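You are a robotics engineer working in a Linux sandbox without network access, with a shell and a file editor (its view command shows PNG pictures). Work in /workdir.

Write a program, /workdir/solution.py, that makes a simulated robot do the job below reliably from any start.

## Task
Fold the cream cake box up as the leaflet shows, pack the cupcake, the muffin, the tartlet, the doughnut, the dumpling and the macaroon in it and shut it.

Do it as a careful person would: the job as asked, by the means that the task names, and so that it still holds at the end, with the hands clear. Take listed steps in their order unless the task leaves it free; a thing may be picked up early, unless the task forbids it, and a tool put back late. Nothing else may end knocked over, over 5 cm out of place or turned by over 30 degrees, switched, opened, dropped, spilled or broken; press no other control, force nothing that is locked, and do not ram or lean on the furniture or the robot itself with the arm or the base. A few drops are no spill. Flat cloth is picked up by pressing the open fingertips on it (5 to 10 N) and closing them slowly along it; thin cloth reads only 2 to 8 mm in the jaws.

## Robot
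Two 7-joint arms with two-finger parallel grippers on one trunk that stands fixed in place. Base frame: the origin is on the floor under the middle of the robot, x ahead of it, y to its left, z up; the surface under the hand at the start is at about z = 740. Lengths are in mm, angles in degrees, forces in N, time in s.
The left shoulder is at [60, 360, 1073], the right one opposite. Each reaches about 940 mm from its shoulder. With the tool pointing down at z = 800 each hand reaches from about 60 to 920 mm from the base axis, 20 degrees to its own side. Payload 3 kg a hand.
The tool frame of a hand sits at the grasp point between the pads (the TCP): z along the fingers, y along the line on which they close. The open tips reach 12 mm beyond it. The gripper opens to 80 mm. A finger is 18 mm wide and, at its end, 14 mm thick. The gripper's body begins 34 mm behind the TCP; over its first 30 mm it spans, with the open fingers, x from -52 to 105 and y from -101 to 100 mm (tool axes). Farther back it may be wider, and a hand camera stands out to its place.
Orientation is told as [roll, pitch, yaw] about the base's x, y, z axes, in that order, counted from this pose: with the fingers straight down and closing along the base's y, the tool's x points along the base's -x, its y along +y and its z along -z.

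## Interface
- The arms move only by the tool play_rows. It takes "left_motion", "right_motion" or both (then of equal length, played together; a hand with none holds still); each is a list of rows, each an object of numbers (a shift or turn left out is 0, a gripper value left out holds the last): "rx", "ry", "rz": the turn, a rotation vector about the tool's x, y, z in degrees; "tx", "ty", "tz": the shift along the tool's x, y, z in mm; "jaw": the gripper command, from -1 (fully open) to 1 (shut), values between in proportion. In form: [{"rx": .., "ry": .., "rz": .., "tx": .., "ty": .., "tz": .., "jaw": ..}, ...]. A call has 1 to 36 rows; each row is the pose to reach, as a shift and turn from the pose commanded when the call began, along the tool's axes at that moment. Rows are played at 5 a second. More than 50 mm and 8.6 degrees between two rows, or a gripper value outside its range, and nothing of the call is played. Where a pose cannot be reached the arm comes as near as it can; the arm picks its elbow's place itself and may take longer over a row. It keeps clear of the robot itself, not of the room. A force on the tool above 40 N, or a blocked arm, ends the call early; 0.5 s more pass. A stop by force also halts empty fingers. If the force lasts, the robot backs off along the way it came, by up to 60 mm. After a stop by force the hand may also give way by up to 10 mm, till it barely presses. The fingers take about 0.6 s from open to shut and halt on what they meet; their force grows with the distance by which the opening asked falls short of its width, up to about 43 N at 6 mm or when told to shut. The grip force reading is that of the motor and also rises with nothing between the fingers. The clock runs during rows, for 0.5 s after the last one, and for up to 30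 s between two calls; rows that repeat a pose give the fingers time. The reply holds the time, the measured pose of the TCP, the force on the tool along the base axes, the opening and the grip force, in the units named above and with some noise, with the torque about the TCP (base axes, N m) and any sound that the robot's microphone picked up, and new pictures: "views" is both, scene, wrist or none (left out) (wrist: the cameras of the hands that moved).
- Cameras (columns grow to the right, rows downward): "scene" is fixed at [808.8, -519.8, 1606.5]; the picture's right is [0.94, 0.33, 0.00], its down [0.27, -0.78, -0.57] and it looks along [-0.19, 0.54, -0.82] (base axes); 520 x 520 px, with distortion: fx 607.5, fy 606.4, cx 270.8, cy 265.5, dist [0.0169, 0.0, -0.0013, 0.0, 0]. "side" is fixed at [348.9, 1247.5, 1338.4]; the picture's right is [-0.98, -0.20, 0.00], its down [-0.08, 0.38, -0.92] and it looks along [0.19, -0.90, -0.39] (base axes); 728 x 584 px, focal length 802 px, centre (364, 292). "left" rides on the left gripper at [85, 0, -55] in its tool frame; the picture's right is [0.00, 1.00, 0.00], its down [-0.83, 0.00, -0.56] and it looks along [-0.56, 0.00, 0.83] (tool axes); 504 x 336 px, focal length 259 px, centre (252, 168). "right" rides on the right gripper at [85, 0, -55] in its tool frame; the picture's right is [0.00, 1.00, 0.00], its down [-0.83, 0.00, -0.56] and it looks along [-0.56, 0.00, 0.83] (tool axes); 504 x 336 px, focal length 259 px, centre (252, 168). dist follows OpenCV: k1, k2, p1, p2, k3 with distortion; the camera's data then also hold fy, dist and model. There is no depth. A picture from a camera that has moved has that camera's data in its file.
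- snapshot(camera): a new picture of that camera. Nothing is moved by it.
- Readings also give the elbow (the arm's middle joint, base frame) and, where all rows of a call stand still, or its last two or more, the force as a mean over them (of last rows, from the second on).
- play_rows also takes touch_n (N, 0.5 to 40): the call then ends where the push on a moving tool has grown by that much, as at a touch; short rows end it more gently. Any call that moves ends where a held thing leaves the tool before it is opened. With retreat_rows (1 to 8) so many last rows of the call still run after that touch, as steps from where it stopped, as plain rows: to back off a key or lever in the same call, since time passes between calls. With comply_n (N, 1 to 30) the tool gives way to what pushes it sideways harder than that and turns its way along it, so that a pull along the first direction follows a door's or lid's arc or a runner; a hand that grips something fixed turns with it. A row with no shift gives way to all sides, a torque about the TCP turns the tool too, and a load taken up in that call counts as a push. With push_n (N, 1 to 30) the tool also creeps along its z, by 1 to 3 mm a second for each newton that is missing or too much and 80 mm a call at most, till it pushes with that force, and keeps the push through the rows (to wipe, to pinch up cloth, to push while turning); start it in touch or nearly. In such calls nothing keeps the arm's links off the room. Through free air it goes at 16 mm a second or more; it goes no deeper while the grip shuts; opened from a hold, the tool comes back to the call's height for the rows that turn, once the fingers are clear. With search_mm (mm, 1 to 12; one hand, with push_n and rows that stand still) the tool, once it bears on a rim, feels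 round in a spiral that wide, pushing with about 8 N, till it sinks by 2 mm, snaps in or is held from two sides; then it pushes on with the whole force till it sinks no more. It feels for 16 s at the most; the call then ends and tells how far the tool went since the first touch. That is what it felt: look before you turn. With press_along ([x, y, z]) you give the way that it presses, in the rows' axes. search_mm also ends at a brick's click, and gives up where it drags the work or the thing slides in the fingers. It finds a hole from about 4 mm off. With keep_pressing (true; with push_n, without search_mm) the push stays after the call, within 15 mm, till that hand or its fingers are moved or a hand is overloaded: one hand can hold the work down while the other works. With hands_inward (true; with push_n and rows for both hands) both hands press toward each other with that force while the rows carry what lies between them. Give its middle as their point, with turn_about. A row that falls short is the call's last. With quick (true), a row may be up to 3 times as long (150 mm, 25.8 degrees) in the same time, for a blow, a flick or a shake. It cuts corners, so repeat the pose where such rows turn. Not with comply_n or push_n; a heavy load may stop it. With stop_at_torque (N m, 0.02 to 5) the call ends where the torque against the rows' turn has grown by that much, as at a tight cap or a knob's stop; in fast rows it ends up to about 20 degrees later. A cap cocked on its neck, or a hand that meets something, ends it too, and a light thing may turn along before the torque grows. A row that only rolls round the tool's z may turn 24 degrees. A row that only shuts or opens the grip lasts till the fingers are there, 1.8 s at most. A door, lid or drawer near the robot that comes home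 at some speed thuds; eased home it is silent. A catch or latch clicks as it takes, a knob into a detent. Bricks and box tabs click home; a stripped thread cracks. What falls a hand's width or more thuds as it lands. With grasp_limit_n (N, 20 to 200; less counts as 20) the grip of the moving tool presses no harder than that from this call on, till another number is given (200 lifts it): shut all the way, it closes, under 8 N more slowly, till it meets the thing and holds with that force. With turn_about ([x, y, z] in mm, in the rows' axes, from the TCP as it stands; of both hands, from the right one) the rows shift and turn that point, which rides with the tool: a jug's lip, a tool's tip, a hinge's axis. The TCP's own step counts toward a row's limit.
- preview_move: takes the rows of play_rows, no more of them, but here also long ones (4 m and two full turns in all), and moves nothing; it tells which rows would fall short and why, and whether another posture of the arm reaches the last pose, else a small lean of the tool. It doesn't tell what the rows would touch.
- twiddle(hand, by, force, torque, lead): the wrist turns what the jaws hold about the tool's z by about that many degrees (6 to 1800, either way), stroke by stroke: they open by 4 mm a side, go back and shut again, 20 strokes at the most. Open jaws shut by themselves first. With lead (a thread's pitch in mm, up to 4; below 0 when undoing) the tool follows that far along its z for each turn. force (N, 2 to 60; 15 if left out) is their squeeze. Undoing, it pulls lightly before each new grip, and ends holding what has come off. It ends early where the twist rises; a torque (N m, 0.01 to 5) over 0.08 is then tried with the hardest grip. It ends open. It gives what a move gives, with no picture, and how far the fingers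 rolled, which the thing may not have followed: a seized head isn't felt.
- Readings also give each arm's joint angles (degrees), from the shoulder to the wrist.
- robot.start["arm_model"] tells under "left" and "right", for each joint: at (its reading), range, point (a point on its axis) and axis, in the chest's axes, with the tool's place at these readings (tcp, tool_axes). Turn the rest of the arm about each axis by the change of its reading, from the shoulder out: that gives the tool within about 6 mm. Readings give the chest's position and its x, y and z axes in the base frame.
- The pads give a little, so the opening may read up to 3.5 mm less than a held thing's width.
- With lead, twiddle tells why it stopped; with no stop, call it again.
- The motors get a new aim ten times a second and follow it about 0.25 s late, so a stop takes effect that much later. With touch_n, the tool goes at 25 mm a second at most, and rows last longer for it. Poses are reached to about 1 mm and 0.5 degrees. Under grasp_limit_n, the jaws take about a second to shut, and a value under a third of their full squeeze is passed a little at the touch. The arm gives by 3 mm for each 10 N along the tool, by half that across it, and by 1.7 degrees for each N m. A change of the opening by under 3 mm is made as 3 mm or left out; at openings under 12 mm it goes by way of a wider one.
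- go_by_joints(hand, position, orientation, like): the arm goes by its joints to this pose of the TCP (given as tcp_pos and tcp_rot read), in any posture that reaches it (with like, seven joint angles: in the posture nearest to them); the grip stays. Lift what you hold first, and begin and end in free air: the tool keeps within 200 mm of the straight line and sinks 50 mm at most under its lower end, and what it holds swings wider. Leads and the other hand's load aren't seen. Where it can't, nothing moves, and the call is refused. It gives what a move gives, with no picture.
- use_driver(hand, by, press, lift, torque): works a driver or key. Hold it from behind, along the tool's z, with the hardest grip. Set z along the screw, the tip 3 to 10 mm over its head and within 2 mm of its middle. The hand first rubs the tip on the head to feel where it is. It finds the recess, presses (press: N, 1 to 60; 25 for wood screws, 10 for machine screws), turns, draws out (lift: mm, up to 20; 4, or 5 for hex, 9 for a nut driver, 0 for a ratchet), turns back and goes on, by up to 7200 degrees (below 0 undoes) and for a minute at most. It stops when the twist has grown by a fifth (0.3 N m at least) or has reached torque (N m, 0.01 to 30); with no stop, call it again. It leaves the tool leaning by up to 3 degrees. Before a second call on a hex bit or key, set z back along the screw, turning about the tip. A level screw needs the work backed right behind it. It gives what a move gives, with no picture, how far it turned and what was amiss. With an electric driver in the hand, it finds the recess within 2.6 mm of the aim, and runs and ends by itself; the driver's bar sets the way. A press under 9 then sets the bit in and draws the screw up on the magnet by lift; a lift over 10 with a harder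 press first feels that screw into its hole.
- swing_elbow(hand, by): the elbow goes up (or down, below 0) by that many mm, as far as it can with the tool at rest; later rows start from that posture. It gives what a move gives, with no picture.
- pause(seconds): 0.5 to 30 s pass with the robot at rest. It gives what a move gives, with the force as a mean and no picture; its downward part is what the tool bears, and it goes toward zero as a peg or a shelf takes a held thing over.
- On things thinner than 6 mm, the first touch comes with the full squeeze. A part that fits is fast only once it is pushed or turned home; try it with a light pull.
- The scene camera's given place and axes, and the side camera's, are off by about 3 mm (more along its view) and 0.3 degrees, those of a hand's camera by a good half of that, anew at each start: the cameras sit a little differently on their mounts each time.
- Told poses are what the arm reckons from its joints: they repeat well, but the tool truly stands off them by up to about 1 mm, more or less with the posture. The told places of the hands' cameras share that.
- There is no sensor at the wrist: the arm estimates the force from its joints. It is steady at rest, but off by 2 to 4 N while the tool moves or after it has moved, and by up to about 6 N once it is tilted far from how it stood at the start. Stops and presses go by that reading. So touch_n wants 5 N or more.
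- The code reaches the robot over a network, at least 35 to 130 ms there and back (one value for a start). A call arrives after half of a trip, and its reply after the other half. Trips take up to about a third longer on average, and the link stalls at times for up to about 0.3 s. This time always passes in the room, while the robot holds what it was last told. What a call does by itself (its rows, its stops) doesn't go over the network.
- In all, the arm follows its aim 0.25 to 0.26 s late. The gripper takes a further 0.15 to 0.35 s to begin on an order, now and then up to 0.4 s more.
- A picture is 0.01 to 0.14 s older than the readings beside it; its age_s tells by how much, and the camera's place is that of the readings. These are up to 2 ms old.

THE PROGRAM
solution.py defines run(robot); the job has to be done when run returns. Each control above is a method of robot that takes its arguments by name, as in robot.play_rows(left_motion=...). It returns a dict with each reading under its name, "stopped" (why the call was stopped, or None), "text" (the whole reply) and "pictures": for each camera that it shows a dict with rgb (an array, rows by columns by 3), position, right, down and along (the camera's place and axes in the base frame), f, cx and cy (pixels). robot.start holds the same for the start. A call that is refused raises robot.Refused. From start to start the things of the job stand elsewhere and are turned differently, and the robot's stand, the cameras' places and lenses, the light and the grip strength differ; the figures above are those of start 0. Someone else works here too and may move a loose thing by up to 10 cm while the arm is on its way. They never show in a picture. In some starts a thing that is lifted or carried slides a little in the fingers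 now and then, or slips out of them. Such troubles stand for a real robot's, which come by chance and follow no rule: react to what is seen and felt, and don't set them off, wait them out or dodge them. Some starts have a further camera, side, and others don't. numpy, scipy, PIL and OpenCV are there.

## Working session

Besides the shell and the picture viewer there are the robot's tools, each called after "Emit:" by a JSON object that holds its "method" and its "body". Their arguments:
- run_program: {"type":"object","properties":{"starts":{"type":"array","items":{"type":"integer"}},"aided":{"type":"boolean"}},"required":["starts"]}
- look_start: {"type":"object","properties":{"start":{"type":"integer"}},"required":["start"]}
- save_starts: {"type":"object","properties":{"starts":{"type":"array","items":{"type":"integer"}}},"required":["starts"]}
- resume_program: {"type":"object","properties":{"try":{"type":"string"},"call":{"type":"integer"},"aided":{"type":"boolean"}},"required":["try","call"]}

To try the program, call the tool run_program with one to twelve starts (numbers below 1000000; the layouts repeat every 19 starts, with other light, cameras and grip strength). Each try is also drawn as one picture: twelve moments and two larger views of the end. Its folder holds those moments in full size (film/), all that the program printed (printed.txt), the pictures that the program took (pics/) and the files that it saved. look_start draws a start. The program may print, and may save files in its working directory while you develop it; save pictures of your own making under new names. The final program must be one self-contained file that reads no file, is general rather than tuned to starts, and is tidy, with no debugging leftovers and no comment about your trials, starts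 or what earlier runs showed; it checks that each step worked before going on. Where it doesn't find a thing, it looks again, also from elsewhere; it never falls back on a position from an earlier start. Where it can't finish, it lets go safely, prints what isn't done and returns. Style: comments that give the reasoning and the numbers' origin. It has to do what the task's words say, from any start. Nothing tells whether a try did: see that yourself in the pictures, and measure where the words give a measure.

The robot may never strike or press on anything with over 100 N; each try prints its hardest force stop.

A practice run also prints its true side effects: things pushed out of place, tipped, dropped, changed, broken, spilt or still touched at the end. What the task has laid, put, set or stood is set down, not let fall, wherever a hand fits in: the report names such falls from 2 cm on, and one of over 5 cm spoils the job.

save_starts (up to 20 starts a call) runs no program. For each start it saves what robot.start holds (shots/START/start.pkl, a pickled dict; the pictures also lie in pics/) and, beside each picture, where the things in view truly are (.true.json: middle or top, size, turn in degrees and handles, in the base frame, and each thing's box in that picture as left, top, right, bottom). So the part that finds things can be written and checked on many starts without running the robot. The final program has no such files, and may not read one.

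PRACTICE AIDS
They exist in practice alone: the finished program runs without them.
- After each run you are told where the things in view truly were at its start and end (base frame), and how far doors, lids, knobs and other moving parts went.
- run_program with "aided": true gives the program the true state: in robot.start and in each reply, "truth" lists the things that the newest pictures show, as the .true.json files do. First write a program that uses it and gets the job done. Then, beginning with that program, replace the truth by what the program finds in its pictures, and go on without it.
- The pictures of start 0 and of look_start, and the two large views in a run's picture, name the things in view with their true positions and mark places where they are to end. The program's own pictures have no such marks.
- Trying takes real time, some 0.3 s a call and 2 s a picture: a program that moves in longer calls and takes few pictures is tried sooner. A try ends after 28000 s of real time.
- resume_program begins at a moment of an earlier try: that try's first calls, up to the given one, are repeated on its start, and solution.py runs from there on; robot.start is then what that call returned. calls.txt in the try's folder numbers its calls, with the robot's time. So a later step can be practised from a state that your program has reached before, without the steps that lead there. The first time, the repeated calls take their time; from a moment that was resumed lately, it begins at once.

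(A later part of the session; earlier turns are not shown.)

```bash
cd /workdir && cat src/e_plan.py src/f_look.py
```

```text
# ---------------------------------------------------------------------------- keeping clear
Option = namedtuple('Option', 'hand poses cost how')    # one way to do a stroke; it begins at poses[0]
ARM_ROOM = 10          # the elbows' places are foreseen only roughly
HAND_ROOM = 14
THING_ROOM = 6
HOVER = 62             # fingertips this high pass over the walls


def upright(yaw, pitch=0):
    """The tool with level jaws; a pitch above 0 raises its camera."""
    return turn(UP, yaw) @ DOWNWARD @ turn([0, 1, 0], pitch)


def tip_at(point, R, opening, across=0.0):
    """The pose that puts the lowest edge of the fingertips at a point, `across` from their middle."""
    x = -HALF_FINGER * np.sign(np.round(R[2, 0], 2))
    return Pose(point - R @ [x, across, TIP], R, opening)


def at_height(pose, z):
    return shifted(pose, UP * (z - pose.p[2]))


def crossing(a, b):
    """A cost for hands that pass over to each other's side, where they bar each other's way."""
    left, right = (a, b) if a.hand == 'left' else (b, a)
    return (max(0, right.poses[0].p[1] - left.poses[0].p[1] + 20) / 35) ** 2


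def roomy(gaps, wanted):
    """Whether a way keeps its distance, or at least comes no nearer than its ends are."""
    return min(gaps) >= min(wanted, gaps[0] - 2, gaps[-1] - 2)


class Planner(Motion):
    """Chooses among poses, and finds ways to them, so that nothing is touched but the work."""

    def __init__(self, robot):
        super().__init__(robot)
        self.box = None
        self.things = np.zeros((0, 3))      # points on whatever else stands on the table

    def standing(self, boxes=None):
        rim = np.vstack([box.rim() for box in boxes or [self.box]])
        return rim[rim[:, 2] > TABLE + 7]

    def effort(self, hand, pose):
        arm = self.arms[hand]
        return abs(arm.yaw(pose) - arm.yaw(self.aim[hand])) / 200 + np.linalg.norm(pose.p - self.aim[hand].p) / 600

    def in_reach(self, options):
        """The options that are in reach, and their arms' spheres."""
        kept, spheres = [], []
        for hand in HANDS:
            own = [x for x in options if x.hand == hand and abs(self.arms[hand].twist(x.poses[0])) < 157]
            if own:
                ok, arm = self.solve(hand, [pose for option in own for pose in option.poses])
                ok = ok.reshape(len(own), -1).all(1)
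                kept += [option._replace(cost=option.cost + self.effort(hand, option.poses[0]))
                         for option, good in zip(own, ok) if good]
                spheres += list(arm.reshape(len(own), -1, *arm.shape[1:])[ok])
        return kept, spheres

    def clear_of_things(self, options, walls):
        kept = []
        for option in options:
            gap = min(hand_gap(pose, self.things) for pose in option.poses)
            if gap > THING_ROOM and min(hand_gap(pose, walls, False) for pose in option.poses) > 1:
                kept.append(option._replace(cost=option.cost + max(0, 20 - gap) / 5))
        return kept

    def pairs(self, strokes, holds, pair_cost, boxes):
        """Yields strokes and holds, the cheapest first, that get along while the card takes the shapes in `boxes`."""
        walls, rim = self.standing(boxes), boxes[0].rim()
        fixed = rim[(rim[:, 2] > TABLE + 7) & (np.linalg.norm(boxes[-1].rim() - rim, axis=1) < 1)]
        strokes, stroke_arms = self.in_reach(self.clear_of_things(strokes, fixed))
        holds, hold_arms = self.in_reach([hold for hold in holds if any(x.hand != hold.hand for x in strokes)])
        ranked = [(stroke.cost + hold.cost + cost, False, i, j)
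                  for (i, stroke), (j, hold) in product(enumerate(strokes), enumerate(holds))
                  if hold.hand != stroke.hand and (cost := pair_cost(stroke, hold) + crossing(stroke, hold)) < 10]
        heapq.heapify(ranked)
        skins = {}
        while ranked:
            cost, checked, i, j = heapq.heappop(ranked)
            if checked:
                yield strokes[i], holds[j]
                continue
            if j not in skins:
                pose = holds[j].poses[0]
                free = (all(hand_gap(shifted(pose, UP * z), walls) > 3 for z in (4, 15, 30, 45))
                        and hand_gap(pose, self.things) > HAND_ROOM)
                skins[j] = hand_points(pose) if free else None
            if skins[j] is None:
                continue
            arms = arm_gap(stroke_arms[i], hold_arms[j][:1]).min()
            hands = min(hand_gap(pose, skins[j]) for pose in strokes[i].poses) if arms > ARM_ROOM else 0
            if hands > HAND_ROOM:
                heapq.heappush(ranked, (cost + max(0, 60 - arms) / 12 + max(0, 30 - hands) / 8, True, i, j))

    def route(self, hand, start, goal, other):
        """Rows from pose to pose past the other hand: over the walls, and if need be round the arm's own side."""
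        arm, home = self.arms[hand], self.home(hand, start).p
        other_arm, skin = self.solve(OTHER[hand], [other])[1], hand_points(other)
        things = np.vstack([self.things, self.standing()])
        # After a stroke it isn't known yet how high the card stands, so a hand that is to go up does so first.
        wanted = 60 * (goal.p[2] > TABLE + 200)
        for side, rise in sorted(product((0, 0.3, 0.6, 1), (0, 60, 150, 260)), key=lambda k: 400 * k[0] + abs(k[1] - wanted)):
            a, b = (at_height(x, max(x.p[2], TABLE + HOVER + TIP + rise)) for x in (start, goal))
            way = [a] + [arm.carried(x, x.p + side * (home - x.p) * [1, 1, 0]) for x in (a, b)] + [b, goal]
            way = [x for x, before in zip(way, [start] + way)
                   if not (np.allclose(x.p, before.p) and np.allclose(x.R, before.R))]
            way = [x._replace(w=start.w) if x is a else x for x in way] or [goal]
            poses = [start] + self.rows(hand, way, 18, start)
            ok, spheres = self.solve(hand, poses)
            if ((~ok[np.argmax(ok):]).sum() < 2 and roomy(arm_gap(spheres, other_arm), ARM_ROOM)
                    and roomy([hand_gap(pose, skin) for pose in poses], HAND_ROOM + 8)
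                    and roomy([hand_gap(pose, things) for pose in poses], THING_ROOM + 6)):
                return way
        return None

    def home(self, hand, like):
        """A place to wait, ahead of the arm's own shoulder and higher than the open lid."""
        arm = self.arms[hand]
        level = like._replace(R=upright(arm.yaw(like) - 0.15 * arm.twist(like)))
        return arm.carried(level, np.array([arm.shoulder[0] + 370, 1.15 * arm.shoulder[1], TABLE + 280]))

    def legs(self, goals, keep=()):
        """Moves, one hand at a time, to the goals; a hand that is not to keep still may step aside first."""
        free = [hand for hand in HANDS if hand not in keep]
        for aside, order in product([()] + [(hand,) for hand in free] + list(permutations(free, 2)), permutations(goals)):
            at, legs = {hand: self.pose(hand) if hand in keep else self.aim[hand] for hand in HANDS}, []
            for hand, goal in ([(hand, self.home(hand, goals.get(hand, at[hand]))) for hand in aside]
                               + [(hand, goals[hand]) for hand in order]):
                way = self.route(hand, at[hand], goal, at[OTHER[hand]])
                if way is None:
                    break
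                at[hand] = goal
                legs.append((hand, way))
            else:
                if self.rehearse(legs):
                    return legs
        return None

    def follow(self, legs):
        """The arms lag and cut corners, so they dwell after rising and before coming down."""
        for hand, way in legs:
            top = way[-2] if len(way) > 1 else self.aim[hand]
            self.move(hand, way[:-1][:1] + way[:-1] + [top] * 2 + self.rows(hand, way[-1:], 22, top))

    def travel(self, hand, goal, keep=()):
        legs = self.legs({hand: goal}, keep)
        if legs is None:
            raise Setback(f'there is no free way for the {hand} hand')
        self.follow(legs)

# ---------------------------------------------------------------------------- keeping track
CAMERAS = ('scene',) + HANDS               # the side camera isn't always there


class Watcher(Planner):
    """Looks where everything is and how far the creases are folded."""

    def __init__(self, robot):
        super().__init__(robot)
        self.mounts = {name: np.zeros(6) for name in CAMERAS}
        self.table = None
        self.leaflet = np.zeros((0, 3))
        self.loose = []                     # pastries on the table
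        self.boxed = []                     # pastries in the box
        self.guesses = []                   # what the last stroke may have made of the creases
        self.holder = None

    def views(self, *names):
        return [View(name, self.robot.snapshot(camera=name)['pictures'][name], self.mounts[name]) for name in names]

    def let_go(self):
        if self.holder:
            hand, self.holder = self.holder.hand, None
            here = self.pose(hand)._replace(w=self.aim[hand].w)
            self.move(hand, [here, shifted(here, 8 * UP)], 4)

    def look_from(self, goals):
        legs = self.legs(goals)
        if legs is None:
            raise Setback('the hands bar each other')
        self.follow(legs)
        self.wait(0.5)
        return self.views('scene', *goals)

    def look_out(self):
        """Both hands draw back over the ends of the box and look along it, so that no camera's sight is barred."""
        self.let_go()
        middle = self.box.point(0, 30, 300 if self.box.angles['back wall'] > 30 else 235)
        return self.look_from({'left': Pose(middle + [0, 200, 0], upright(-90), 80),
                               'right': Pose(middle + [0, -230, 0], upright(90), 80)})

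    def look_round(self, reach):
        """Pictures from high up, `reach` mm ahead of the shoulders, that take in the whole table."""
        homes = {hand: self.home(hand, self.aim[hand]).p for hand in HANDS}
        return self.look_from({hand: Pose(np.array([self.arms[hand].shoulder[0] + reach, 0.7 * p[1], TABLE + 330]), upright(0), 80)
                               for hand, p in homes.items()})

    def survey(self):
        """Finds everything. The flat blank also serves as a target that shows how the cameras sit."""
        def blank_in(views):
            # From afar, the blank's two ends look much alike.
            both = [fit_box(views, search_box(views, Box(570, 100, yaw), (280, 400, 88))) for yaw in (0, 180)]
            return max(both, key=lambda box: agreement(views, box_shape(box), 4))

        views = [View(name, self.robot.start['pictures'][name], self.mounts[name]) for name in CAMERAS]
        self.box = blank_in(views)
        self.note_leaflet(views)
        views = views[1:] + self.look_round(300)[1:] + self.look_out()
        self.box = fit_box(views, blank_in(views), mounts=True)
        if not borne_out(views, box_shape(self.box)):
            raise Setback('the blank is not to be seen')
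        self.note_leaflet(views)
        self.table = find_table(views)
        self.note_pastries(views)

    def note_leaflet(self, views):
        self.things = self.leaflet = placed(board(np.linspace(0, 1, 16), np.linspace(-1, 1, 22)), *find_leaflet(views, self.box))

    def note_pastries(self, views):
        card = [self.box.place(name, k * along_outline(panel.outline, 10) + (1 - k) * panel.outline.mean(0))
                for name, panel in PANELS.items() for k in (1, 0.7, 0.4, 0.1)]
        self.boxed = find_boxed(views, self.box) if self.box.angles['front wall'] > 80 else []
        self.loose = find_pastries(views, np.vstack(card + [self.leaflet]), self.loose)[:PASTRIES - len(self.boxed)]
        self.avoid(self.loose + self.boxed)

    def avoid(self, pastries):
        self.things = np.vstack([self.leaflet] + [pastry_shape(*p)[0] for p in pastries])

    def look(self):
        """Brings all that is known up to date after a stroke."""
        def shape_at(box):
            best = max((box.bent(guess) for guess in self.guesses + [{}]), key=lambda b: agreement(views, box_shape(b), 6))
            return fit_box(views, best, [name for name, angle in best.angles.items()
                                         if (angle or name in moved) and ('ear' not in name or angle < 25)])

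        moved = {name for guess in self.guesses for name in guess}
        views = self.look_out()
        box = shape_at(self.box)
        if not borne_out(views, box_shape(box)):
            box = shape_at(fit_box(views, search_box(views, self.box, (160, 160, 48))))
            if not borne_out(views, box_shape(box)):
                raise Setback('the box is not to be made out')
        ears = {name: ear_angle(views, box, name) for name in moved if 'ear' in name and box.angles[name] >= 25}
        if box.angles['front wall'] > 80:
            ears.update({side + ' front ear': 90 for side in HANDS})
        self.box = box.bent(ears)
        self.guesses = []
        self.note_pastries(views)

    def confirm(self, hand):
        """A last, close look before a hand sets to work, in case the box has been moved meanwhile."""
        views = self.views('scene', hand)
        box = fit_box(views, self.box)
        if not borne_out(views, box_shape(box)) or np.linalg.norm(box.rim() - self.box.rim(), axis=1).max() > 12:
            raise Setback('the box has been moved')
        self.box = box
```

```bash
cd /workdir && cat src/g_fold.py src/j_job.py
```

```text
# ---------------------------------------------------------------------------- folding
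PRESS = 24             # N with which one hand pins the card while the other folds
JAW_STEP = 3.2         # the jaws make no smaller moves
SPAN = 76              # opening at which one pad works an edge while the other finger rests behind the crease
FRONT = ('front wall', 'wall top', 'inner wall')
LOCKED = (90, 80, 100)
ROLL_OPENING = 28
# These three creases' angles on the way. The inner wall has to curl first: coming in low, it drags the ears along.
ROLL = [(15, 14, 6), (18, 24, 11), (20, 38, 13), (24, 52, 13), (28, 66, 12), (40, 64, 10), (52, 62, 9), (64, 60, 8),
        (74, 60, 8), (82, 62, 8), (86, 72, 9), (88, 82, 10)]


def overbend(rest):
    """Creases keep 63 % of the bend beyond their first 7 degrees, if it is held for some seconds."""
    return rest / 0.63 + 7.4


def fork(box, name, spot, heading, flip, bite, sink):
    """An open hand with one pad at a spot on a panel's free edge, `bite` mm of it below that edge.

    The other fingertip keeps the card down behind the crease, `sink` mm deep; while it presses, the
    jaws close so that it needn't slide. With no sink it rides in the air instead.
    """
    reach = SPAN + FINGER / 2
    edge = box.place(name, [spot], 0)[0]
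    line = edge - box.place(PANELS[name].parent, [spot - reach * np.array(cos_sin(heading))], CARD - (sink or 0))[0]
    roll = np.degrees(np.arcsin(unit(line)[2]) - np.arcsin(bite / np.linalg.norm(line)))
    c, s = cos_sin(-3 if sink is None else min(roll, 14 if bite else 11))
    out = unit(line * [1, 1, 0])
    across, down = c * out + s * UP, s * out - c * UP
    opening = SPAN - JAW_STEP * round((reach - line @ across) / JAW_STEP) * ((sink or 0) > 0)
    R = np.column_stack([np.cross(flip * across, down), flip * across, down])
    return Pose(edge + (bite - TIP) * down - opening / 2 * across, R, opening)


def tongs(box, name, along, back, flip, bite, squeeze):
    """An open hand astride a crease: one fingertip presses the card down `back` mm behind it, and
    the other pad reaches `bite` mm past the panel's free edge."""
    panel, reach = PANELS[name], SPAN + FINGER / 2
    spot = (panel.hinge + panel.length * panel.out + along * np.cross(UP, panel.out))[:2]
    edge = box.place(name, [spot], 0)[0]
    anchor = box.place(panel.parent, [spot - (panel.length + back) * panel.out[:2]], CARD - 5)[0]
    out, ray = box.axes @ panel.out, box.frame(name)[0] @ panel.out
    down, bite = -UP, min(bite, edge[2] - TABLE - 3) if ray @ out > 0 else bite
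    for _ in range(4):
        lip = edge + bite * (down if down @ out > -ray @ out else -ray)
        across = unit(lip - anchor)
        down = across[2] * out - (across @ out) * UP
    opening = SPAN - JAW_STEP * round((reach - (lip - anchor) @ across + squeeze) / JAW_STEP)
    R = np.column_stack([np.cross(flip * across, down), flip * across, down])
    return Pose(lip - TIP * down - (opening + squeeze) / 2 * across, R, opening)


def behind(box, name, along, R, bite, clear=0.0):
    """Shut fingertips behind a rising panel: `bite` mm below its edge at first, on its outer face beyond upright."""
    panel, out = PANELS[name], box.axes @ PANELS[name].out
    ray, across = box.frame(name)[0] @ panel.out, np.cross(UP, out)
    c, s = ray @ out, ray[2]
    face = s * out - c * UP
    edge = box.crease(name)[0] + along * across + panel.length * ray + CARD / 2 * face
    corners = np.array(list(product((-HALF_FINGER, HALF_FINGER), (-FINGER, FINGER), (TIP,)))) @ R.T
    if c >= 0:
        # While the panel is low it takes some squeeze for friction to lift it.
        lead = ((corners - bite * R[:, 2]) @ out).min() + np.interp(c, (0.35, 0.85), (0, 3))
        return Pose(edge + (clear - lead) * out - (min(bite, edge[2] - TABLE - 3) + corners[:, 2].min()) * UP, R, 0)
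    lead = corners[np.argmin(corners @ face)]
    return Pose(edge - bite * ray + clear * face - lead + (lead @ across) * across, R, 0)


def behind_ear(box, name, R, angle, clear=0.0):
    """Shut fingertips against an ear's outer face, 38 mm from its crease. They rise as they go, as the ear does."""
    middle, out, inward = box.crease(name)
    c, s = cos_sin(angle)
    inward = unit(inward * [1, 1, 0])
    ray, face = c * out + s * inward, s * out - c * inward
    u, v, _ = box.local(middle)
    corners = np.array(list(product((-HALF_FINGER, HALF_FINGER), (-FINGER, FINGER), (0,)))) @ R.T
    root = box.point(np.sign(u) * 101, v, np.interp(angle, (25, 100, 145), (7, 26, 17)))
    point = root + 38 * ray + ((corners @ face).max() + CARD / 2 + clear) * face
    return Pose(point - TIP * R[:, 2] - corners[:, 2].min() * UP, R, 0)


def roller(box, R, angles, clear=0.0):
    """Parted fingers, one behind the other, with the first one's back against the inner wall's edge."""
    box, ahead = box.bent(dict(zip(FRONT, angles))), box.heading(90)
    if sum(angles) < 90:
        spot = box.place('inner wall', [(0, -167)], 0)[0] + 7 * R[:, 2]
    else:
        spot = box.place('inner wall', [(0, -159)], 0)[0]
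    return Pose(spot - TIP * R[:, 2] - (ROLL_OPENING / 2 + FINGER + clear) * ahead, R, ROLL_OPENING)


def hovering(pose):
    return at_height(pose, max(pose.p[2] + 15, TABLE + HOVER + TIP))


class Folder(Watcher):
    """The strokes that fold the card. In each, one hand pins the card down and the other works."""

    def placings(self, gain):
        """Yields distinct placings, the roomiest first, to which the box can be slid and that are better by `gain`."""
        rim = self.box.local(self.box.rim(25))
        leaflet, pastries = KDTree(self.leaflet[:, :2]), KDTree(self.loose + [(0, 0)])
        inward = np.array([unit([-y, x]) for x, y in np.roll(self.table, -1, 0) - self.table])
        now = np.r_[self.box.origin[:2], self.box.yaw]

        def gaps(placing):
            points = placed(rim, *placing)[:, :2]
            return np.array([leaflet.query(points)[0].min(), pastries.query(points)[0].min() - CUP,
                             (points @ inward.T - (self.table * inward).sum(1)).min()])

        def cost(placing):
            # A palm overhangs the edge that it works by 70 mm, a pair of fingers by 60. The right arm
            # has farthest to go: it reaches 790 mm with the tool upright.
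            cramped = np.maximum([100, 65, 15] - gaps(placing), 0) / [25, 15, 15]
            far = max(0, np.linalg.norm(placing[:2] - self.arms['right'].shoulder[:2]) - 690) / 50
            return cramped @ cramped + far ** 2 + (wrap(placing[2]) / 15) ** 2 + np.linalg.norm(placing - now) / 150

        steps = np.arange(-160, 161, 20)
        placings = now + grid(steps, steps, np.arange(-48, 49, 8))
        costs = np.array([cost(placing) for placing in placings])
        least = np.minimum([12, 12, -20], gaps(now) - [2, 2, 15])
        given = [now]
        for goal in placings[np.argsort(costs)[:(costs < cost(now) - gain).sum()]]:
            distinct = np.linalg.norm((given - goal) * [1, 1, 3], axis=1).min() > 35
            if distinct and all((gaps(placing) >= least).all() for placing in np.linspace(now, goal, 16)):
                given.append(goal)
                yield goal

    def slide(self, placing):
        """Rubber grips the card better than the table does, so two fingertips on the floor take the box along."""
        now = np.r_[self.box.origin[:2], self.box.yaw]
        boxes = [Box(*x) for x in np.linspace(now, placing, int(np.linalg.norm((placing - now) * [1, 1, 2]) / 5) + 2)]
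        options = []
        for hand, yaw, pitch in product(HANDS, range(0, 360, 45), (0, 15)):
            way = [tip_at(box.point(0, 15, CARD), upright(box.yaw + yaw, pitch), 70) for box in boxes]
            if hand_gap(way[0], self.standing()) > 2:
                options.append(Option(hand, [way[0], way[-1]], pitch / 20, way))
        options = self.in_reach(self.clear_of_things(options, self.leaflet))[0]
        if not options:
            raise Setback('no hand can slide the box')
        hand, _, _, way = min(options, key=lambda option: option.cost)
        sink = self.arms[hand].give(way[0].p, -10 * UP)
        self.travel(OTHER[hand], self.home(OTHER[hand], self.aim[OTHER[hand]]))
        self.travel(hand, hovering(way[0]))
        self.confirm(hand)
        self.move(hand, [shifted(pose, sink) for pose in way] + [shifted(way[-1], z * UP) for z in (-3, 0, 5, 15)])

    def holds(self, moving):
        """Ways to pin the card with shut fingertips: on the floor, or where that is too near, on a flat wall beside it."""
        rows = (-60, -30, 0, 30, 60)
        spots = list(product((-80, -45, 0, 45, 80), rows))
        for side, s in (('left side', -1), ('right side', 1)):
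            if side not in moving and not self.box.angles[side]:
                spots += [(120 * s, v) for v in rows]
        for name, v in (('front wall', -105), ('back wall', 105)):
            if max(moving.values()) >= 90 and name not in moving and not self.box.angles[name]:
                spots += [(u, v) for u in (-70, 0, 70)]
        options = []
        for spot, yaw, pitch in product(spots, range(0, 360, 30), (-17, 0, 20, 35)):
            pose = tip_at(self.box.point(*spot, CARD), upright(self.box.yaw + yaw, pitch), 0)
            options += [Option(hand, [pose, hovering(pose)], abs(pitch) / 40, spot) for hand in HANDS]
        return options

    def press(self, hold):
        hand, pose = hold.hand, hold.poses[0]
        sink = self.arms[hand].give(pose.p, -PRESS * UP)
        self.holder = hold
        self.move(hand, [shifted(pose, UP * z) for z in (6, 3)] + [shifted(pose, sink * k) for k in np.linspace(0, 1, 7)])
        if self.force(hand)[2] < PRESS / 2:
            raise Setback('the card is not pinned')

    def part_way(self, moving, k):
        return {name: self.box.angles[name] + k * (angle - self.box.angles[name]) for name, angle in moving.items()}

    def set_up(self, strokes, moving, pair_cost, holds=None):
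        """Pins the card with one hand and brings the other one over the start of the best stroke."""
        def moved(options, box):
            R = box.axes @ self.box.axes.T
            return [x._replace(poses=[Pose(box.point(*self.box.local(p)), R @ tool, w) for p, tool, w in x.poses]) for x in options]

        boxes = [self.box.bent(self.part_way(moving, k)) for k in (0, 0.5, 0.75, 1)]
        holds = holds or self.holds(moving)
        for spare, (stroke, hold) in product((22, 7), islice(self.pairs(strokes, holds, pair_cost, boxes), 12)):
            legs = self.legs({hold.hand: shifted(hold.poses[0], UP * 12), stroke.hand: stroke.poses[0]})
            # The arms lean toward each other as they work, and the card may shift.
            nearer = spare * unit(hold.poses[0].p - stroke.poses[-1].p)
            work = [(hold.hand, hold.poses[:1]), (stroke.hand, [shifted(pose, nearer) for pose in stroke.poses + stroke.poses[:1]])]
            if legs and self.rehearse(legs + work):
                self.follow(legs)
                self.press(hold)
                self.confirm(stroke.hand)
                self.guesses = [self.part_way(moving, k) for k in np.linspace(0.08, 1, 12)]
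                return stroke
        for placing in islice(self.placings(-25), 20):
            there = [Box(*placing, box.angles) for box in boxes]
            if len(list(islice(self.pairs(moved(strokes, there[0]), moved(holds, there[0]), pair_cost, there), 6))) == 6:
                self.slide(placing)
                break
        raise Setback('the hands found no room at the ' + next(iter(moving)))

    def lean_in(self, hand, out, wanted):
        """Both arms are springy, so they lean toward each other until the force is there."""
        for _ in range(3):
            missing = wanted - self.force(hand) @ out
            if missing < 1.2:
                break
            # The holder slides at 0.7 of its downward force, which its own push may lessen.
            held = self.force(OTHER[hand])
            pushes = {hand: -missing * out,
                      OTHER[hand]: np.clip(PRESS / 2 + held @ out, 0, missing) * out - max(0, PRESS + 1 - held[2]) * UP}
            self.play({h: [shifted(self.aim[h], self.arms[h].give(self.aim[h].p, f) + 0.1 * f)]
                       for h, f in pushes.items()}, 2.5)

    def lift_edge(self, hand, first, stages, out, force, grounded):
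        """Presses a pad against an edge and takes it up by friction, for as long as the edge stays on."""
        holder, pinned = OTHER[hand], self.aim[OTHER[hand]]
        beside = shifted(first, 5 * out)
        self.move(hand, [shifted(beside, z * UP) for z in (30, 12, 5, 3, 1.5, 0, -1 * grounded)])
        # Where the table has stopped the hand, that height is the true one.
        level = UP * (self.pose(hand).p[2] - beside.p[2] - 0.8) * grounded
        self.move(hand, [shifted(first, level - 3 * out)], 2)
        for way in stages:
            self.lean_in(hand, out, force)
            offset = self.aim[hand].p - first.p
            self.move(hand, [shifted(pose, offset) for pose in way])
            first = way[-1]
            if self.force(hand) @ out < force / 3 - 3:
                break
        self.wait(3)
        self.play({holder: [pinned], hand: [shifted(first, 12 * out)]}, 4)

    def edge_height(self, name, spot):
        return self.box.place(name, [spot], 0)[0, 2] - TABLE

    def pry(self, name, spots, moving, force):
        """Gets the edge of a panel up, which bends the creases in `moving` to those angles."""
        def pose_at(how, k):
            box = self.box.bent({n: np.interp(k, (0, 1 if angle else 0.4), (self.box.angles[n], angle))
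                                 for n, angle in moving.items()})
            # A finger that pressed the card on the table would rob a pad with no bite of its slight hold.
            sink = min(10 * k, 2.5) if bite else -min(1 + 10 * k, 2)
            return fork(box, name, *how, bite, sink if name == next(iter(moving)) else None)

        def pair_cost(stroke, hold):
            # The push has to aim at the holding hand, or the card swivels.
            spot, heading, _ = stroke.how
            return (np.subtract(hold.how, spot) @ cos_sin(heading + 90) / 20) ** 2

        height = self.edge_height(name, spots[0][0])
        bite = min(height - 2, 12) if height > 4 else 0
        strokes = []
        for hand, (spot, heading), flip in product(HANDS, spots, (1, -1)):
            how = spot, heading, flip
            start = shifted(pose_at(how, 0), 5 * self.box.heading(heading))
            strokes.append(Option(hand, [hovering(start), start, pose_at(how, 1)], 0, how))
        hand, _, _, how = self.set_up(strokes, moving, pair_cost)
        out = self.box.heading(how[1])
        # With no bite a loaded edge creeps off the pad in a few seconds, so there is no time to feel for the force.
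        hurry = bite == 0 and force > 10
        way = [pose_at(how, k) for k in np.linspace(0, 1, 14 if hurry else 24)[1:]]
        stages = [way] if hurry else [way[:5], way[5:9], way[9:]]
        self.lift_edge(hand, pose_at(how, 0), stages, out, force, bite == 0)
        # The panel springs back after the finger, which has to be past its whole arc before it rises.
        self.move(hand, [shifted(self.aim[hand], max(0, (pose_at(how, 0.3).p - self.aim[hand].p) @ out + 8) * out)], 12)

    def push_over(self, name, peak):
        """Bends a side that stands off the table to that angle and holds it there while the crease sets."""
        def pose_at(how, angle, clear=0.0):
            return behind(self.box.bent({name: angle}), name, *how, 8, clear)

        start, sign, strokes = self.box.angles[name], PANELS[name].out[0], []
        for hand, along, yaw, pitch in product(HANDS, (-52, -18, 18, 52), range(0, 360, 90), (-12, 0, 15)):
            how = along, upright(self.box.yaw + yaw, pitch)
            first = pose_at(how, start, 9)
            strokes.append(Option(hand, [hovering(first), first, pose_at(how, peak)], abs(pitch) / 8, how))
        # From 134 degrees on, the ears meet the flat walls and give way outward.
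        moving = {name: peak, **{ear: -25 for ear, panel in PANELS.items() if panel.parent == name}}
        hand, _, _, how = self.set_up(strokes, moving, lambda a, b: ((sign * a.how[0] - b.how[1]) / 40) ** 2)
        self.move(hand, self.rows(hand, [pose_at(how, start, 9)], 20)
                  + [pose_at(how, start, 4)] + [pose_at(how, a) for a in np.r_[np.linspace(start, 130, 14), np.linspace(133, peak, 8)]])
        self.wait(5)
        self.move(hand, [pose_at(how, a) for a in np.linspace(peak, 95, 6)[1:]] + [pose_at(how, 70, 6)], 20)

    def fold_side(self, name):
        s = PANELS[name].out[0]
        if self.box.angles[name] < 18:
            # The pad holds a flat edge with 15 to 20 N: with less it slips, with more it rides over.
            self.pry(name, [((142 * s, v), 90 - 90 * s) for v in range(-60, 61, 15)], {name: 55}, 17.5 if self.box.angles[name] < 5 else 14)
        else:
            self.push_over(name, 153)

    def fold_ear(self, name, rest):
        now, peak = self.box.angles[name], overbend(rest)
        inward = unit(self.box.crease(name)[2] * [1, 1, 0])
        strokes = []
        for hand, yaw, lean, sway in product(HANDS, range(0, 360, 30), (6, 14), (0, 14)):
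            # The tips lead: a push higher up would tip the side inward and dig the ear's end into the card.
            R = turn(np.cross(inward, UP), lean) @ upright(self.box.yaw + yaw)
            R = turn(self.box.heading(0 if hand == 'right' else 180), sway) @ R
            start, *way = (behind_ear(self.box, name, R, *at) for at in ((now, 14), (70, 0), (peak, 0)))
            strokes.append(Option(hand, [hovering(start), start] + way, (14 - lean + sway) / 8 + 3 * abs(R[:, 1] @ inward), R))
        hand, _, _, R = self.set_up(strokes, {name: peak}, lambda a, b: np.linalg.norm(a.poses[1].p - b.poses[0].p) / 300)
        self.move(hand, [behind_ear(self.box, name, R, now, 14)], 20)
        self.move(hand, [behind_ear(self.box, name, R, angle) for angle in np.linspace(now, peak, 15)], 14)
        self.wait(4)
        self.move(hand, [behind_ear(self.box, name, R, angle, 2) for angle in np.linspace(peak, rest - 15, 5)[1:]], 20)

    def roll_front(self):
        """Curls the inner wall over the ears while the front wall rises, then pinches the two together."""
        now = [self.box.angles[name] for name in FRONT]
        strokes = []
        for hand, yaw in product(HANDS, (0, 180)):
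            R = upright(self.box.yaw + yaw)
            start, last = roller(self.box, R, now, 8), at_height(roller(self.box, R, ROLL[-1]), TABLE + 25)
            strokes.append(Option(hand, [hovering(start), start, roller(self.box, R, ROLL[6]), last], 0, R))
        hand, _, _, R = self.set_up(strokes, dict(zip(FRONT, LOCKED)), lambda a, b: abs(b.how[0]) / 30 + b.how[1] / 100)
        self.guesses += [dict(zip(FRONT, angles)) for angles in ROLL]

        def astride_wall(z, opening):
            return Pose(self.box.point(0, -78.3 + max(opening, 9.5) / 2, z + TIP), R, opening)

        self.move(hand, [roller(self.box, R, now, 8)], 20)
        self.move(hand, [roller(self.box, R, angles) for angles in [now] + ROLL if sum(angles) >= sum(now)], 14)
        self.move(hand, [astride_wall(z, ROLL_OPENING) for z in (40, 10)], 3)
        # The tabs ride on the floor. A moderate pinch brings them over their slots, a pull down takes them in.
        self.move(hand, [astride_wall(10, opening) for opening in (20, 13, 6.6) for _ in range(5)], 3)
        self.move(hand, [astride_wall(2, 6.6)] * 3, 2)
        self.move(hand, [astride_wall(6, 12)] * 4 + [astride_wall(10, 24)] * 4, 3)
        self.move(hand, [astride_wall(58, 24)] * 2 + [astride_wall(58, 0)] * 4, 15)
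        self.move(hand, [shifted(astride_wall(46, 0), self.arms[hand].give(self.aim[hand].p, -25 * UP))] * 3, 2)
        self.move(hand, [astride_wall(55, 0)], 4)

    def fold_front(self):
        if self.edge_height('inner wall', (0, -167.6)) < 14:
            self.pry('inner wall', [((u, -167.6), -90) for u in (0, -20, 20)], dict(zip(FRONT, (30, 24, 12))), 17.5)
        else:
            self.roll_front()

    def pinch_over(self, name, along, peak):
        """Overbends a wing between the jaws, so that no sideways push can swivel the box."""
        def pose_at(how, angle):
            box = self.box.bent({name: angle, 'back wall': 0, 'lid': 0})
            return tongs(box, name, along, back, *how, np.interp(angle, (start, start + 15, 110), (0, 7, 4)))

        def ready(how):
            return shifted(pose_at(how, start), 4 * self.box.axes @ PANELS[name].out)._replace(w=80)

        start = self.box.angles[name]
        back = SPAN + 3 - PANELS[name].length * cos_sin(start)[0]
        # A deeper bite needs more force but less roll, of which the wrist has little near the shoulder.
        strokes = [Option(hand, [shifted(ready(how), 60 * UP), ready(how), pose_at(how, 115), pose_at(how, peak)], how[1] / 3, how)
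                   for hand in HANDS for how in product((1, -1), (10, 14, 18))]
        hand, _, _, how = self.set_up(strokes, {name: peak, 'back wall': 0}, lambda a, b: abs(b.how[0]) / 40 + abs(b.how[1]) / 60)
        self.move(hand, [ready(how)], 15)
        self.move(hand, [pose_at(how, angle) for angle in np.linspace(start, peak, 34)])
        self.wait(4)
        self.move(hand, [shifted(self.aim[hand], z * UP) for z in (3, 8, 16, 30, 55)])

    def fold_on_lid(self, name):
        """Wings and flap are too short to be lifted flat. With the lid raised a little, a pad gets under them."""
        s = PANELS[name].out[0]
        flap = [((u, 299), 90) for u in (0, -50, 50)]
        # A wing is taken at its corner and pushed toward the tray, since only there the other hand finds room.
        spots = [((129.8 * s, 244), 90 - 46 * s)] if s else flap
        if s and self.box.angles[name] > 25:
            self.pinch_over(name, -25 * s, 162)
        elif self.edge_height(name, spots[0][0]) < 8:
            self.pry('lid flap', flap, {'back wall': 25, 'lid': 21}, 6)
        else:
            self.pry(name, spots, {name: 75, 'back wall': 0, 'lid': 0}, 14)

# ---------------------------------------------------------------------------- the job
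class Job(Folder):
    def keep_looking(self, look):
        for _ in range(3):
            try:
                return look()
            except Setback as setback:
                print('Looking again:', setback)
        raise Unfinished('the work cannot be seen')

    def attempt(self, stroke, *arguments):
        try:
            stroke(*arguments)
        except Setback as setback:
            print('Setback:', setback)
        self.keep_looking(self.look)

    def fold(self, name, enough, stroke, *arguments):
        """Repeats a stroke until the crease is seen to stay at that angle or more."""
        for _ in range(7):
            if self.box.angles[name] >= enough:
                return
            self.attempt(stroke, *arguments)
        raise Unfinished(f'the {name} does not stay folded')

    def make_room(self):
        for _ in range(3):
            placing = next(self.placings(1.5), None)
            if placing is None:
                break
            self.attempt(self.slide, placing)

    def fold_up(self):
        if self.box.angles['front wall'] < 80:
            self.make_room()
            # A side that stands would be in the way of the hand that holds while the other one is lifted.
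            for enough, name in product((18, 81), ('right side', 'left side')):
                self.fold(name, enough, self.fold_side, name)
            # Ears left a little open are pushed home by the wall and so lie close against it.
            for end, side in product(('front', 'back'), HANDS):
                self.fold(f'{side} {end} ear', 60, self.fold_ear, f'{side} {end} ear', 77)
            self.fold('front wall', 84, self.fold_front)
        self.make_room()
        for side in HANDS:
            self.fold(side + ' lid wing', 82, self.fold_on_lid, side + ' lid wing')
        # The lid has no catch. It is held by its flap's spring against the inner wall, so that is bent only half way.
        self.fold('lid flap', 30, self.fold_on_lid, 'lid flap')
```

```bash
cd /workdir && cat dev/harness.py dev/mk.py dev/lg.sh dev/y1.py
```

```text
# ---- dev harness
import pickle, time
np.set_printoptions(suppress=True, linewidth=200, precision=1)
KEEP=('mounts','table','leaflet','loose','boxed','things','guesses','clicks')
FOOD=('cupcake','muffin','tartlet','doughnut','dumpling','macaroon')
SHORT=lambda k:''.join(w[0] for w in k.split()).upper() if ' ' in k else k
def log(*a):
    with open('log.txt','a') as f: print(*a,file=f)
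class Dev(Job):
    def __init__(s,robot):
        if 'arm_model' not in robot.start: robot.start['arm_model']=STATE['arm_model']
        super().__init__(robot); s.marks=[]; s.t0=time.time(); s.T={}; s.nl=0; s.shown=[]
        if STATE:
            s.aim={h:Pose(*p) for h,p in STATE['aim'].items()}; s.box=Box(*STATE['box']); s.__dict__.update(STATE['keep'])
            h=STATE['holder']; s.holder=h and Option(h[0],[Pose(*h[1])],0,h[2])
    def state(s,name=''):
        h=s.holder
        return pickle.loads(pickle.dumps(dict(name=name,t=s.reply['time_s'],aim={k:tuple(v) for k,v in s.aim.items()},box=s.box and (*s.box.origin[:2],s.box.yaw,s.box.angles),keep={k:getattr(s,k) for k in KEEP},holder=h and (h.hand,tuple(h.poses[0]),h.how),arm_model=s.robot.start['arm_model'],reply={k:v for k,v in s.reply.items() if k not in('pictures','truth')})))
    def mark(s,name):
        s.marks.append(s.state(name)); pickle.dump(s.marks,open('marks.pkl','wb'))
    def views(s,*names):
        out=[]; s.T={}
        for n in names:
            r=s.robot.snapshot(camera=n); t=r.get('truth') or []; t=t if isinstance(t,list) else t['things']
            s.T.update({x['name'].replace('cream cake box ',''):x for x in t}); out.append(View(n,r['pictures'][n],s.mounts[n]))
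        s.nl+=1; pickle.dump(dict(pics={v.name:v.picture for v in out},T=s.T,state=s.state()),open(f'v{s.nl:03}.pkl','wb'))
        return out
    def errors(s):
        T=s.T; o=''
        if 'cream cake box' in T:
            b=T['cream cake box']; e=np.r_[-s.box.local(np.r_[b['centre'][:2],740])[:2],s.box.yaw-b['yaw']]
            if abs(e).max()>1.6 or b['tilt']: o+=f" POSE ERR {e} tilt {b['tilt']}"
        bad={SHORT(k):(round(s.box.angles[k]),t['now']) for k,t in T.items() if 'now' in t and abs(t['now']-s.box.angles[k])>(4 if 'ear' not in k and k not in FRONT[1:] else 9)}
        P=s.loose+s.boxed; pe=[(f,round(min([np.linalg.norm(p-T[f]['centre'][:2]) for p in P]+[999]))) for f in FOOD if f in T]
        pe=[x for x in pe if x[1]>6]
        return o+(f' ANG ERR {bad}' if bad else '')+(f' FOOD ERR {pe}' if pe else '')
    def confirm(s,h):
        b=s.box; super().confirm(h); log(' confirm v%d'%s.nl,b.local(s.box.origin)[:2],round(s.box.yaw-b.yaw,1),s.errors())
    def survey(s):
        super().survey(); print('survey',s.box.origin[:2],round(s.box.yaw,1),len(s.loose),s.errors()); s.mark('survey')
    def attempt(s,stroke,*a):
        b=s.box; tag=stroke.__name__+' '+' '.join(SHORT(x) for x in a if isinstance(x,str)); log('==',len(s.marks),tag)
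        super().attempt(stroke,*a)
        ch=' '.join(f'{SHORT(k)}={v:.0f}' for k,v in s.box.angles.items() if abs(v-b.angles[k])>2.5); mv=np.r_[b.local(s.box.origin)[:2],s.box.yaw-b.yaw]
        line=f"{len(s.marks)} {tag} t{s.reply['time_s']:.0f} v{s.nl}: {ch}"+(f' moved {mv.round()}' if abs(mv).max()>3 else '')+(f' food {len(s.loose)}+{len(s.boxed)}' if len(s.loose)!=6 else '')+s.errors()
        print(line); log(line,'real',round(time.time()-s.t0)); s.mark(tag)
    def play(s,rows,step=45):
        try: super().play(rows,step)
        finally:
            for h in rows:
                p=s.pose(h); F=s.force(h)
                if s.box and (np.linalg.norm(F)>4.5 or p.p[2]<790): log(' ',h[0],s.reply['time_s'],s.box.local(p.p),'e',(p.p-rows[h][-1].p)@s.box.axes,'F',F@s.box.axes,'w',p.w,s.reply[h+'_grip_force'],'| oF',s.force(OTHER[h])@s.box.axes)
    def take(s,reply,moved=()):
        ex=[l for l in reply['text'].split('\n') if l and not l.startswith(('time_s','left_','right_','chest','stops so','left joints','right joints'))]
        if ex: log('  TXT',str(ex)[:160])
        super().take(reply,moved)
    def rehearse(s,legs):
        rb=s.robot; txt=[]
        class W:
            Refused=rb.Refused
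            def preview_move(_,**k):
                try: r=rb.preview_move(**k)
                except rb.Refused as e: txt.append(str(e)); raise
                txt.append(str(len(k['left_motion']))+' rows '+r['text'].replace('\n',' ').replace('the arm would meet','').replace('would fall short','')); return r
        s.robot=W()
        try: ok=super().rehearse(legs)
        finally: s.robot=rb
        d=lambda h,p:(h[0],s.box.local(p.p).round().astype(int).tolist(),round(s.arms[h].yaw(p)-s.box.yaw),round(np.degrees(np.arcsin(p.R[2,0]))))
        if not ok: log('  (rehearsal failed)',[d(h,w[-1]) for h,w in legs[-2:]],txt[0][:260])
        return ok
    def set_up(s,*a):
        t=time.process_time(); c=super().set_up(*a)
        d=lambda o:(o.hand,round(s.arms[o.hand].yaw(o.poses[0])-s.box.yaw),round(np.degrees(np.arcsin(o.poses[0].R[2,0]))))
        log('  PAIR',d(c),s.box.local(c.poses[0].p).round(),'hold',d(s.holder),s.holder.how,round(time.process_time()-t,1),'s cpu')
        return c
    def see(s,*cams,tag=''):
        T={}
        for n in cams:
            t=s.robot.snapshot(camera=n).get('truth') or []; T.update({SHORT(x['name'].replace('cream cake box ','')):round(x['now']) for x in t if 'now' in x})
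        old=s.__dict__.setdefault('seen',{}); h=cams[0]; p=s.pose(h)
        print(tag,s.box.local(p.p).round()[1 if abs(s.box.local(p.p)[0])<25 else 0:],'F',(s.force(h)@s.box.axes).round(),'w',p.w,' '.join(f'{k}={v}' for k,v in T.items() if old.get(k,0)!=v)); old.update(T)
# mk.py experiment [run_folder mark_index]  -> builds solution.py (dev version); prints call number for resume
import sys,glob,pickle,base64,os
src=''.join(open(f).read() for f in sorted(glob.glob('/workdir/src/[a-y]_*.py')))
st=None
if len(sys.argv)>2:
    d=glob.glob(f'/workdir/runs/{sys.argv[2]}')[0]
    st=pickle.load(open(d+'/marks.pkl','rb'))[int(sys.argv[3])]
    n=[l.split()[0] for l in open(d+'/calls.txt') if l.split()[0].isdigit() and float(l.split()[1])<=st['t']+0.051 and 'snapshot' not in l and 'preview' not in l]
    print('resume',os.path.basename(d),'call',n[-1],st['name'])
s='\nimport pickle,base64\nSTATE=pickle.loads(base64.b64decode(%r))\n'%base64.b64encode(pickle.dumps(st))
open('/workdir/solution.py','w').write(src+s+open('/workdir/dev/harness.py').read()+open(f'/workdir/dev/{sys.argv[1]}.py').read())
#!/bin/bash
# lg.sh run from to
sed -n "/^== $2 /,/^${3:-$2} /p" /workdir/runs/$1/log.txt | grep -v "rehearsal failed" | sed 's/  */ /g; s/\[ /[/g; s/ \]/]/g' | cut -c1-${4:-150}
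def run(robot):
    d=Dev(robot)
    try:
        if not STATE: d.keep_looking(d.survey)
        d.fold_up()
    except Unfinished as e: print('UNFINISHED',e)
```

```bash
cd /workdir && ls runs | tail -8; ls runs/090_start4 | head -30; cat runs/090_start4/printed.txt | cut -c1-260
```

```text
087_start15
088_start0
088_start15
088_start4
089_start4
090_start0
090_start15
090_start4
calls.txt
film
film.png
log.txt
marks.pkl
pics
printed.txt
solution.py
v001.pkl
v002.pkl
v003.pkl
v004.pkl
v005.pkl
v006.pkl
v007.pkl
v008.pkl
v009.pkl
v010.pkl
v011.pkl
v012.pkl
v013.pkl
v014.pkl
v015.pkl
v016.pkl
v017.pkl
v018.pkl
v019.pkl
v020.pkl
v021.pkl
survey [584.  150.7] -0.4 6 
1 fold_side RS t70 v4: RS=17
2 fold_side RS t117 v6: RS=29
3 fold_side LS t166 v8: LS=20
4 fold_side RS t207 v10: RS=82
5 fold_side LS t252 v12: LS=86 LFE=-12 LBE=-12
Setback: stopped in row 15 (right hand): the force on the tool passed its limit at 40 N (the readings are from after the stop); the commanded pose is now the measured one
6 fold_ear LFE t281 v14: LFE=32 RS=64 moved [25. 38.  2.] POSE ERR [ 0.2  0.6 -0.3] tilt 1
7 fold_ear LFE t318 v16: LS=80 LFE=81 FOOD ERR [('cupcake', 8)]
8 fold_ear RFE t369 v18: RS=80 RFE=78 FOOD ERR [('cupcake', 8)]
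9 fold_ear LBE t404 v20: LBE=78 FOOD ERR [('cupcake', 8)]
Looking again: the hands bar each other
Looking again: the hands bar each other
Looking again: the hands bar each other
UNFINISHED the work cannot be seen
```

```bash
cd /workdir && dev/lg.sh 090_start4 6 6 200; echo ------; sed -n '/^== 10 /,$p' runs/090_start4/log.txt | sed 's/  */ /g' | cut -c1-330 | head -40; echo; cat runs/090_start15/printed.txt | cut -c1-200; cat runs/090_start0/printed.txt | cut -c1-200
```

```text
== 6 fold_ear LFE
 l 258.2 [69.9 100.4 28.7] e [-0.1 0.2 -0.1] F [-1.2 -0.2 1.2] w 0.0 23.3 | oF [0.5 -2.8 -0.8]
 l 264.9 [69.7 100.4 17.4] e [3.7 -0.4 12.6] F [-1.6 -2.2 26.2] w 0.0 23.8 | oF [1.9 -3.5 0.7]
 confirm v13 [0.4 0.9] 0.0 
 PAIR ('right', 180, 14) [-138. -106. 74.] hold ('left', -90, -17) (70, 105) 3.0 s cpu
 r 267.3 [-138.3 -105. 20.4] e [-0.2 -0.3 -0.4] F [1.1 -1.7 2.] w 0.0 23.8 | oF [-1.6 -2.1 25.9]
 TXT ['stopped in row 15 (right hand): the force on the tool passed its limit at 40 N (the readings are from after the stop); the commanded pose is now the measured 
 r 270.8 [-64.3 -87. 36.1] e [-0.9 -24.3 2.3] F [0.2 -2.2 1.2] w 2.3 0.0 | oF [-1.1 -0.4 2.1]
 l 271.9 [73.8 111. 26.1] e [-0.7 0.2 0.3] F [-1. -0.3 0.9] w 0.0 23.1 | oF [0.4 -1.3 0.9]
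6 fold_ear LFE t281 v14: LFE=32 RS=64 moved [25. 38. 2.] POSE ERR [0.2 0.6 -0.3] tilt 1 real 341
------
== 10 fold_ear RBE
 r 413.9 [ -67.8 -100.8 27.4] e [-0.3 0. -1.4] F [ 0.7 -1.6 -0.7] w 0.0 21.1 | oF [-0.3 0.2 -1.3]
 r 420.9 [ -68. -101.2 17.2] e [ 2.6 2.3 12.4] F [ 0.1 -1.6 23.6] w 0.0 21.0 | oF [-1.3 0.3 -0.6]
 confirm v21 [ 0.1 -0.1] -0.1 FOOD ERR [('cupcake', 8)]
 PAIR ('left', 0, 14) [128. 112. 74.] hold ('right', 60, -17) (-70, -105) 5.7 s cpu
 l 423.3 [126.9 111.8 20.6] e [-0.8 0.5 -0.2] F [-0.8 -1. 0.8] w 0.0 23.1 | oF [ 0.1 -1.7 23.9]
 l 427.0 [62.4 63. 33.9] e [-1. 0.3 0.1] F [-0.8 0.5 0.9] w 0.0 23.6 | oF [-0.1 -1.5 23.7]
 l 432.9 [ 78.7 108.6 29.6] e [-0.9 0. -0.5] F [-1.1 -1.2 1. ] w 0.0 23.6 | oF [-0.5 -2. 24.2]
 r 434.7 [ -68.8 -101.2 24.2] e [-0.6 -0.2 -1. ] F [ 0.8 -0.9 -1. ] w 0.0 20.6 | oF [-1.5 -0.7 0.2]

survey [576.7 131.1] -3.8 6 
1 slide  t55 v4:  moved [-46.  34.  -2.]
2 fold_side RS t98 v6: RS=17
3 fold_side RS t147 v8: RS=31
4 fold_side LS t197 v10: LS=7
5 fold_side LS t249 v12: LS=27
6 fold_side RS t292 v14: RS=83 RFE=-7 RBE=-8
Setback: stopped in row 18 (right hand): the force on the tool passed its limit at 40 N (the readings are from after the stop); the commanded pose is now the measured one
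7 fold_side LS t330 v16: LS=44 moved [31.  5.  4.]
8 fold_side LS t376 v18: LS=86 LFE=-12 LBE=-12
Setback: stopped in row 14 (right hand): the force on the tool passed its limit at 53 N (the readings are from after the stop); the commanded pose is now the measured one
9 fold_ear LFE t406 v20: LFE=33 moved [25. 30.  5.] POSE ERR [-0.4 -0.4  0.3] tilt 1
10 fold_ear LFE t442 v22: LFE=84 POSE ERR [-0.5 -0.9  0.3] tilt 1
Setback: the hands found no room at the right front ear
Looking again: the hands bar each other
Looking again: the hands bar each other
Looking again: the hands bar each other
UNFINISHED the work cannot be seen
survey [571.9 116.6] 1.1 6 
1 slide  t54 v4:  moved [-13.  36.  -1.]
2 fold_side RS t96 v6: RS=11
3 fold_side RS t145 v8: RS=31
4 fold_side LS t191 v10: LS=8
5 fold_side LS t240 v12: LS=29
6 fold_side RS t280 v14: RS=83 RFE=-7 RBE=-7
7 fold_side LS t325 v16: LS=85 LFE=-12 LBE=-12
Setback: stopped in row 12 (left hand): the force on the tool passed its limit at 40 N (the readings are from after the stop); the commanded pose is now the measured one
8 fold_ear LFE t353 v18: LFE=30 moved [17. 21.  4.]
9 fold_ear LFE t389 v20: LFE=78
10 fold_ear RFE t426 v22: RS=77 RFE=72
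11 fold_ear LBE t460 v24: LS=82 LBE=78
12 fold_ear RBE t494 v26: RS=81 RBE=78
13 fold_front  t534 v28: FW=18 ANG ERR {'WT': (2, 12.6), 'FW': (18, 12.9)}
14 fold_front  t582 v30: FW=91 WT=59 LS=89 LFE=90 RS=88 RFE=90 ANG ERR {'WT': (59, 81.1), 'IW': (-2, 97.8)}
Setback: stopped in row 8 (right hand): the force on the tool passed its limit at 40 N (the readings are from after the stop); the commanded pose is now the measured one
15 fold_on_lid LLW t614 v32:  ANG ERR {'WT': (60, 81.1), 'IW': (-3, 97.8)}
16 fold_on_lid LLW t656 v34: lid=4 ANG ERR {'WT': (60, 81.1), 'IW': (-3, 97.8)}
17 fold_on_lid LLW t695 v36: LLW=42 ANG ERR {'WT': (60, 81.1), 'IW': (-4, 97.8)}
18 fold_on_lid LLW t733 v38: LLW=88 ANG ERR {'WT': (60, 81.1), 'IW': (-4, 97.8)}
19 fold_on_lid RLW t775 v40: lid=12 ANG ERR {'WT': (60, 81.1), 'IW': (-3, 97.8)}
20 fold_on_lid RLW t815 v42: lid=6 RLW=40 ANG ERR {'WT': (60, 81.1), 'IW': (-4, 97.8)}
21 fold_on_lid RLW t852 v44: RLW=89 ANG ERR {'WT': (60, 81.1), 'IW': (-4, 97.8)}
22 fold_on_lid LF t893 v46: LF=46 ANG ERR {'WT': (61, 81.2), 'IW': (-3, 97.8)}
```

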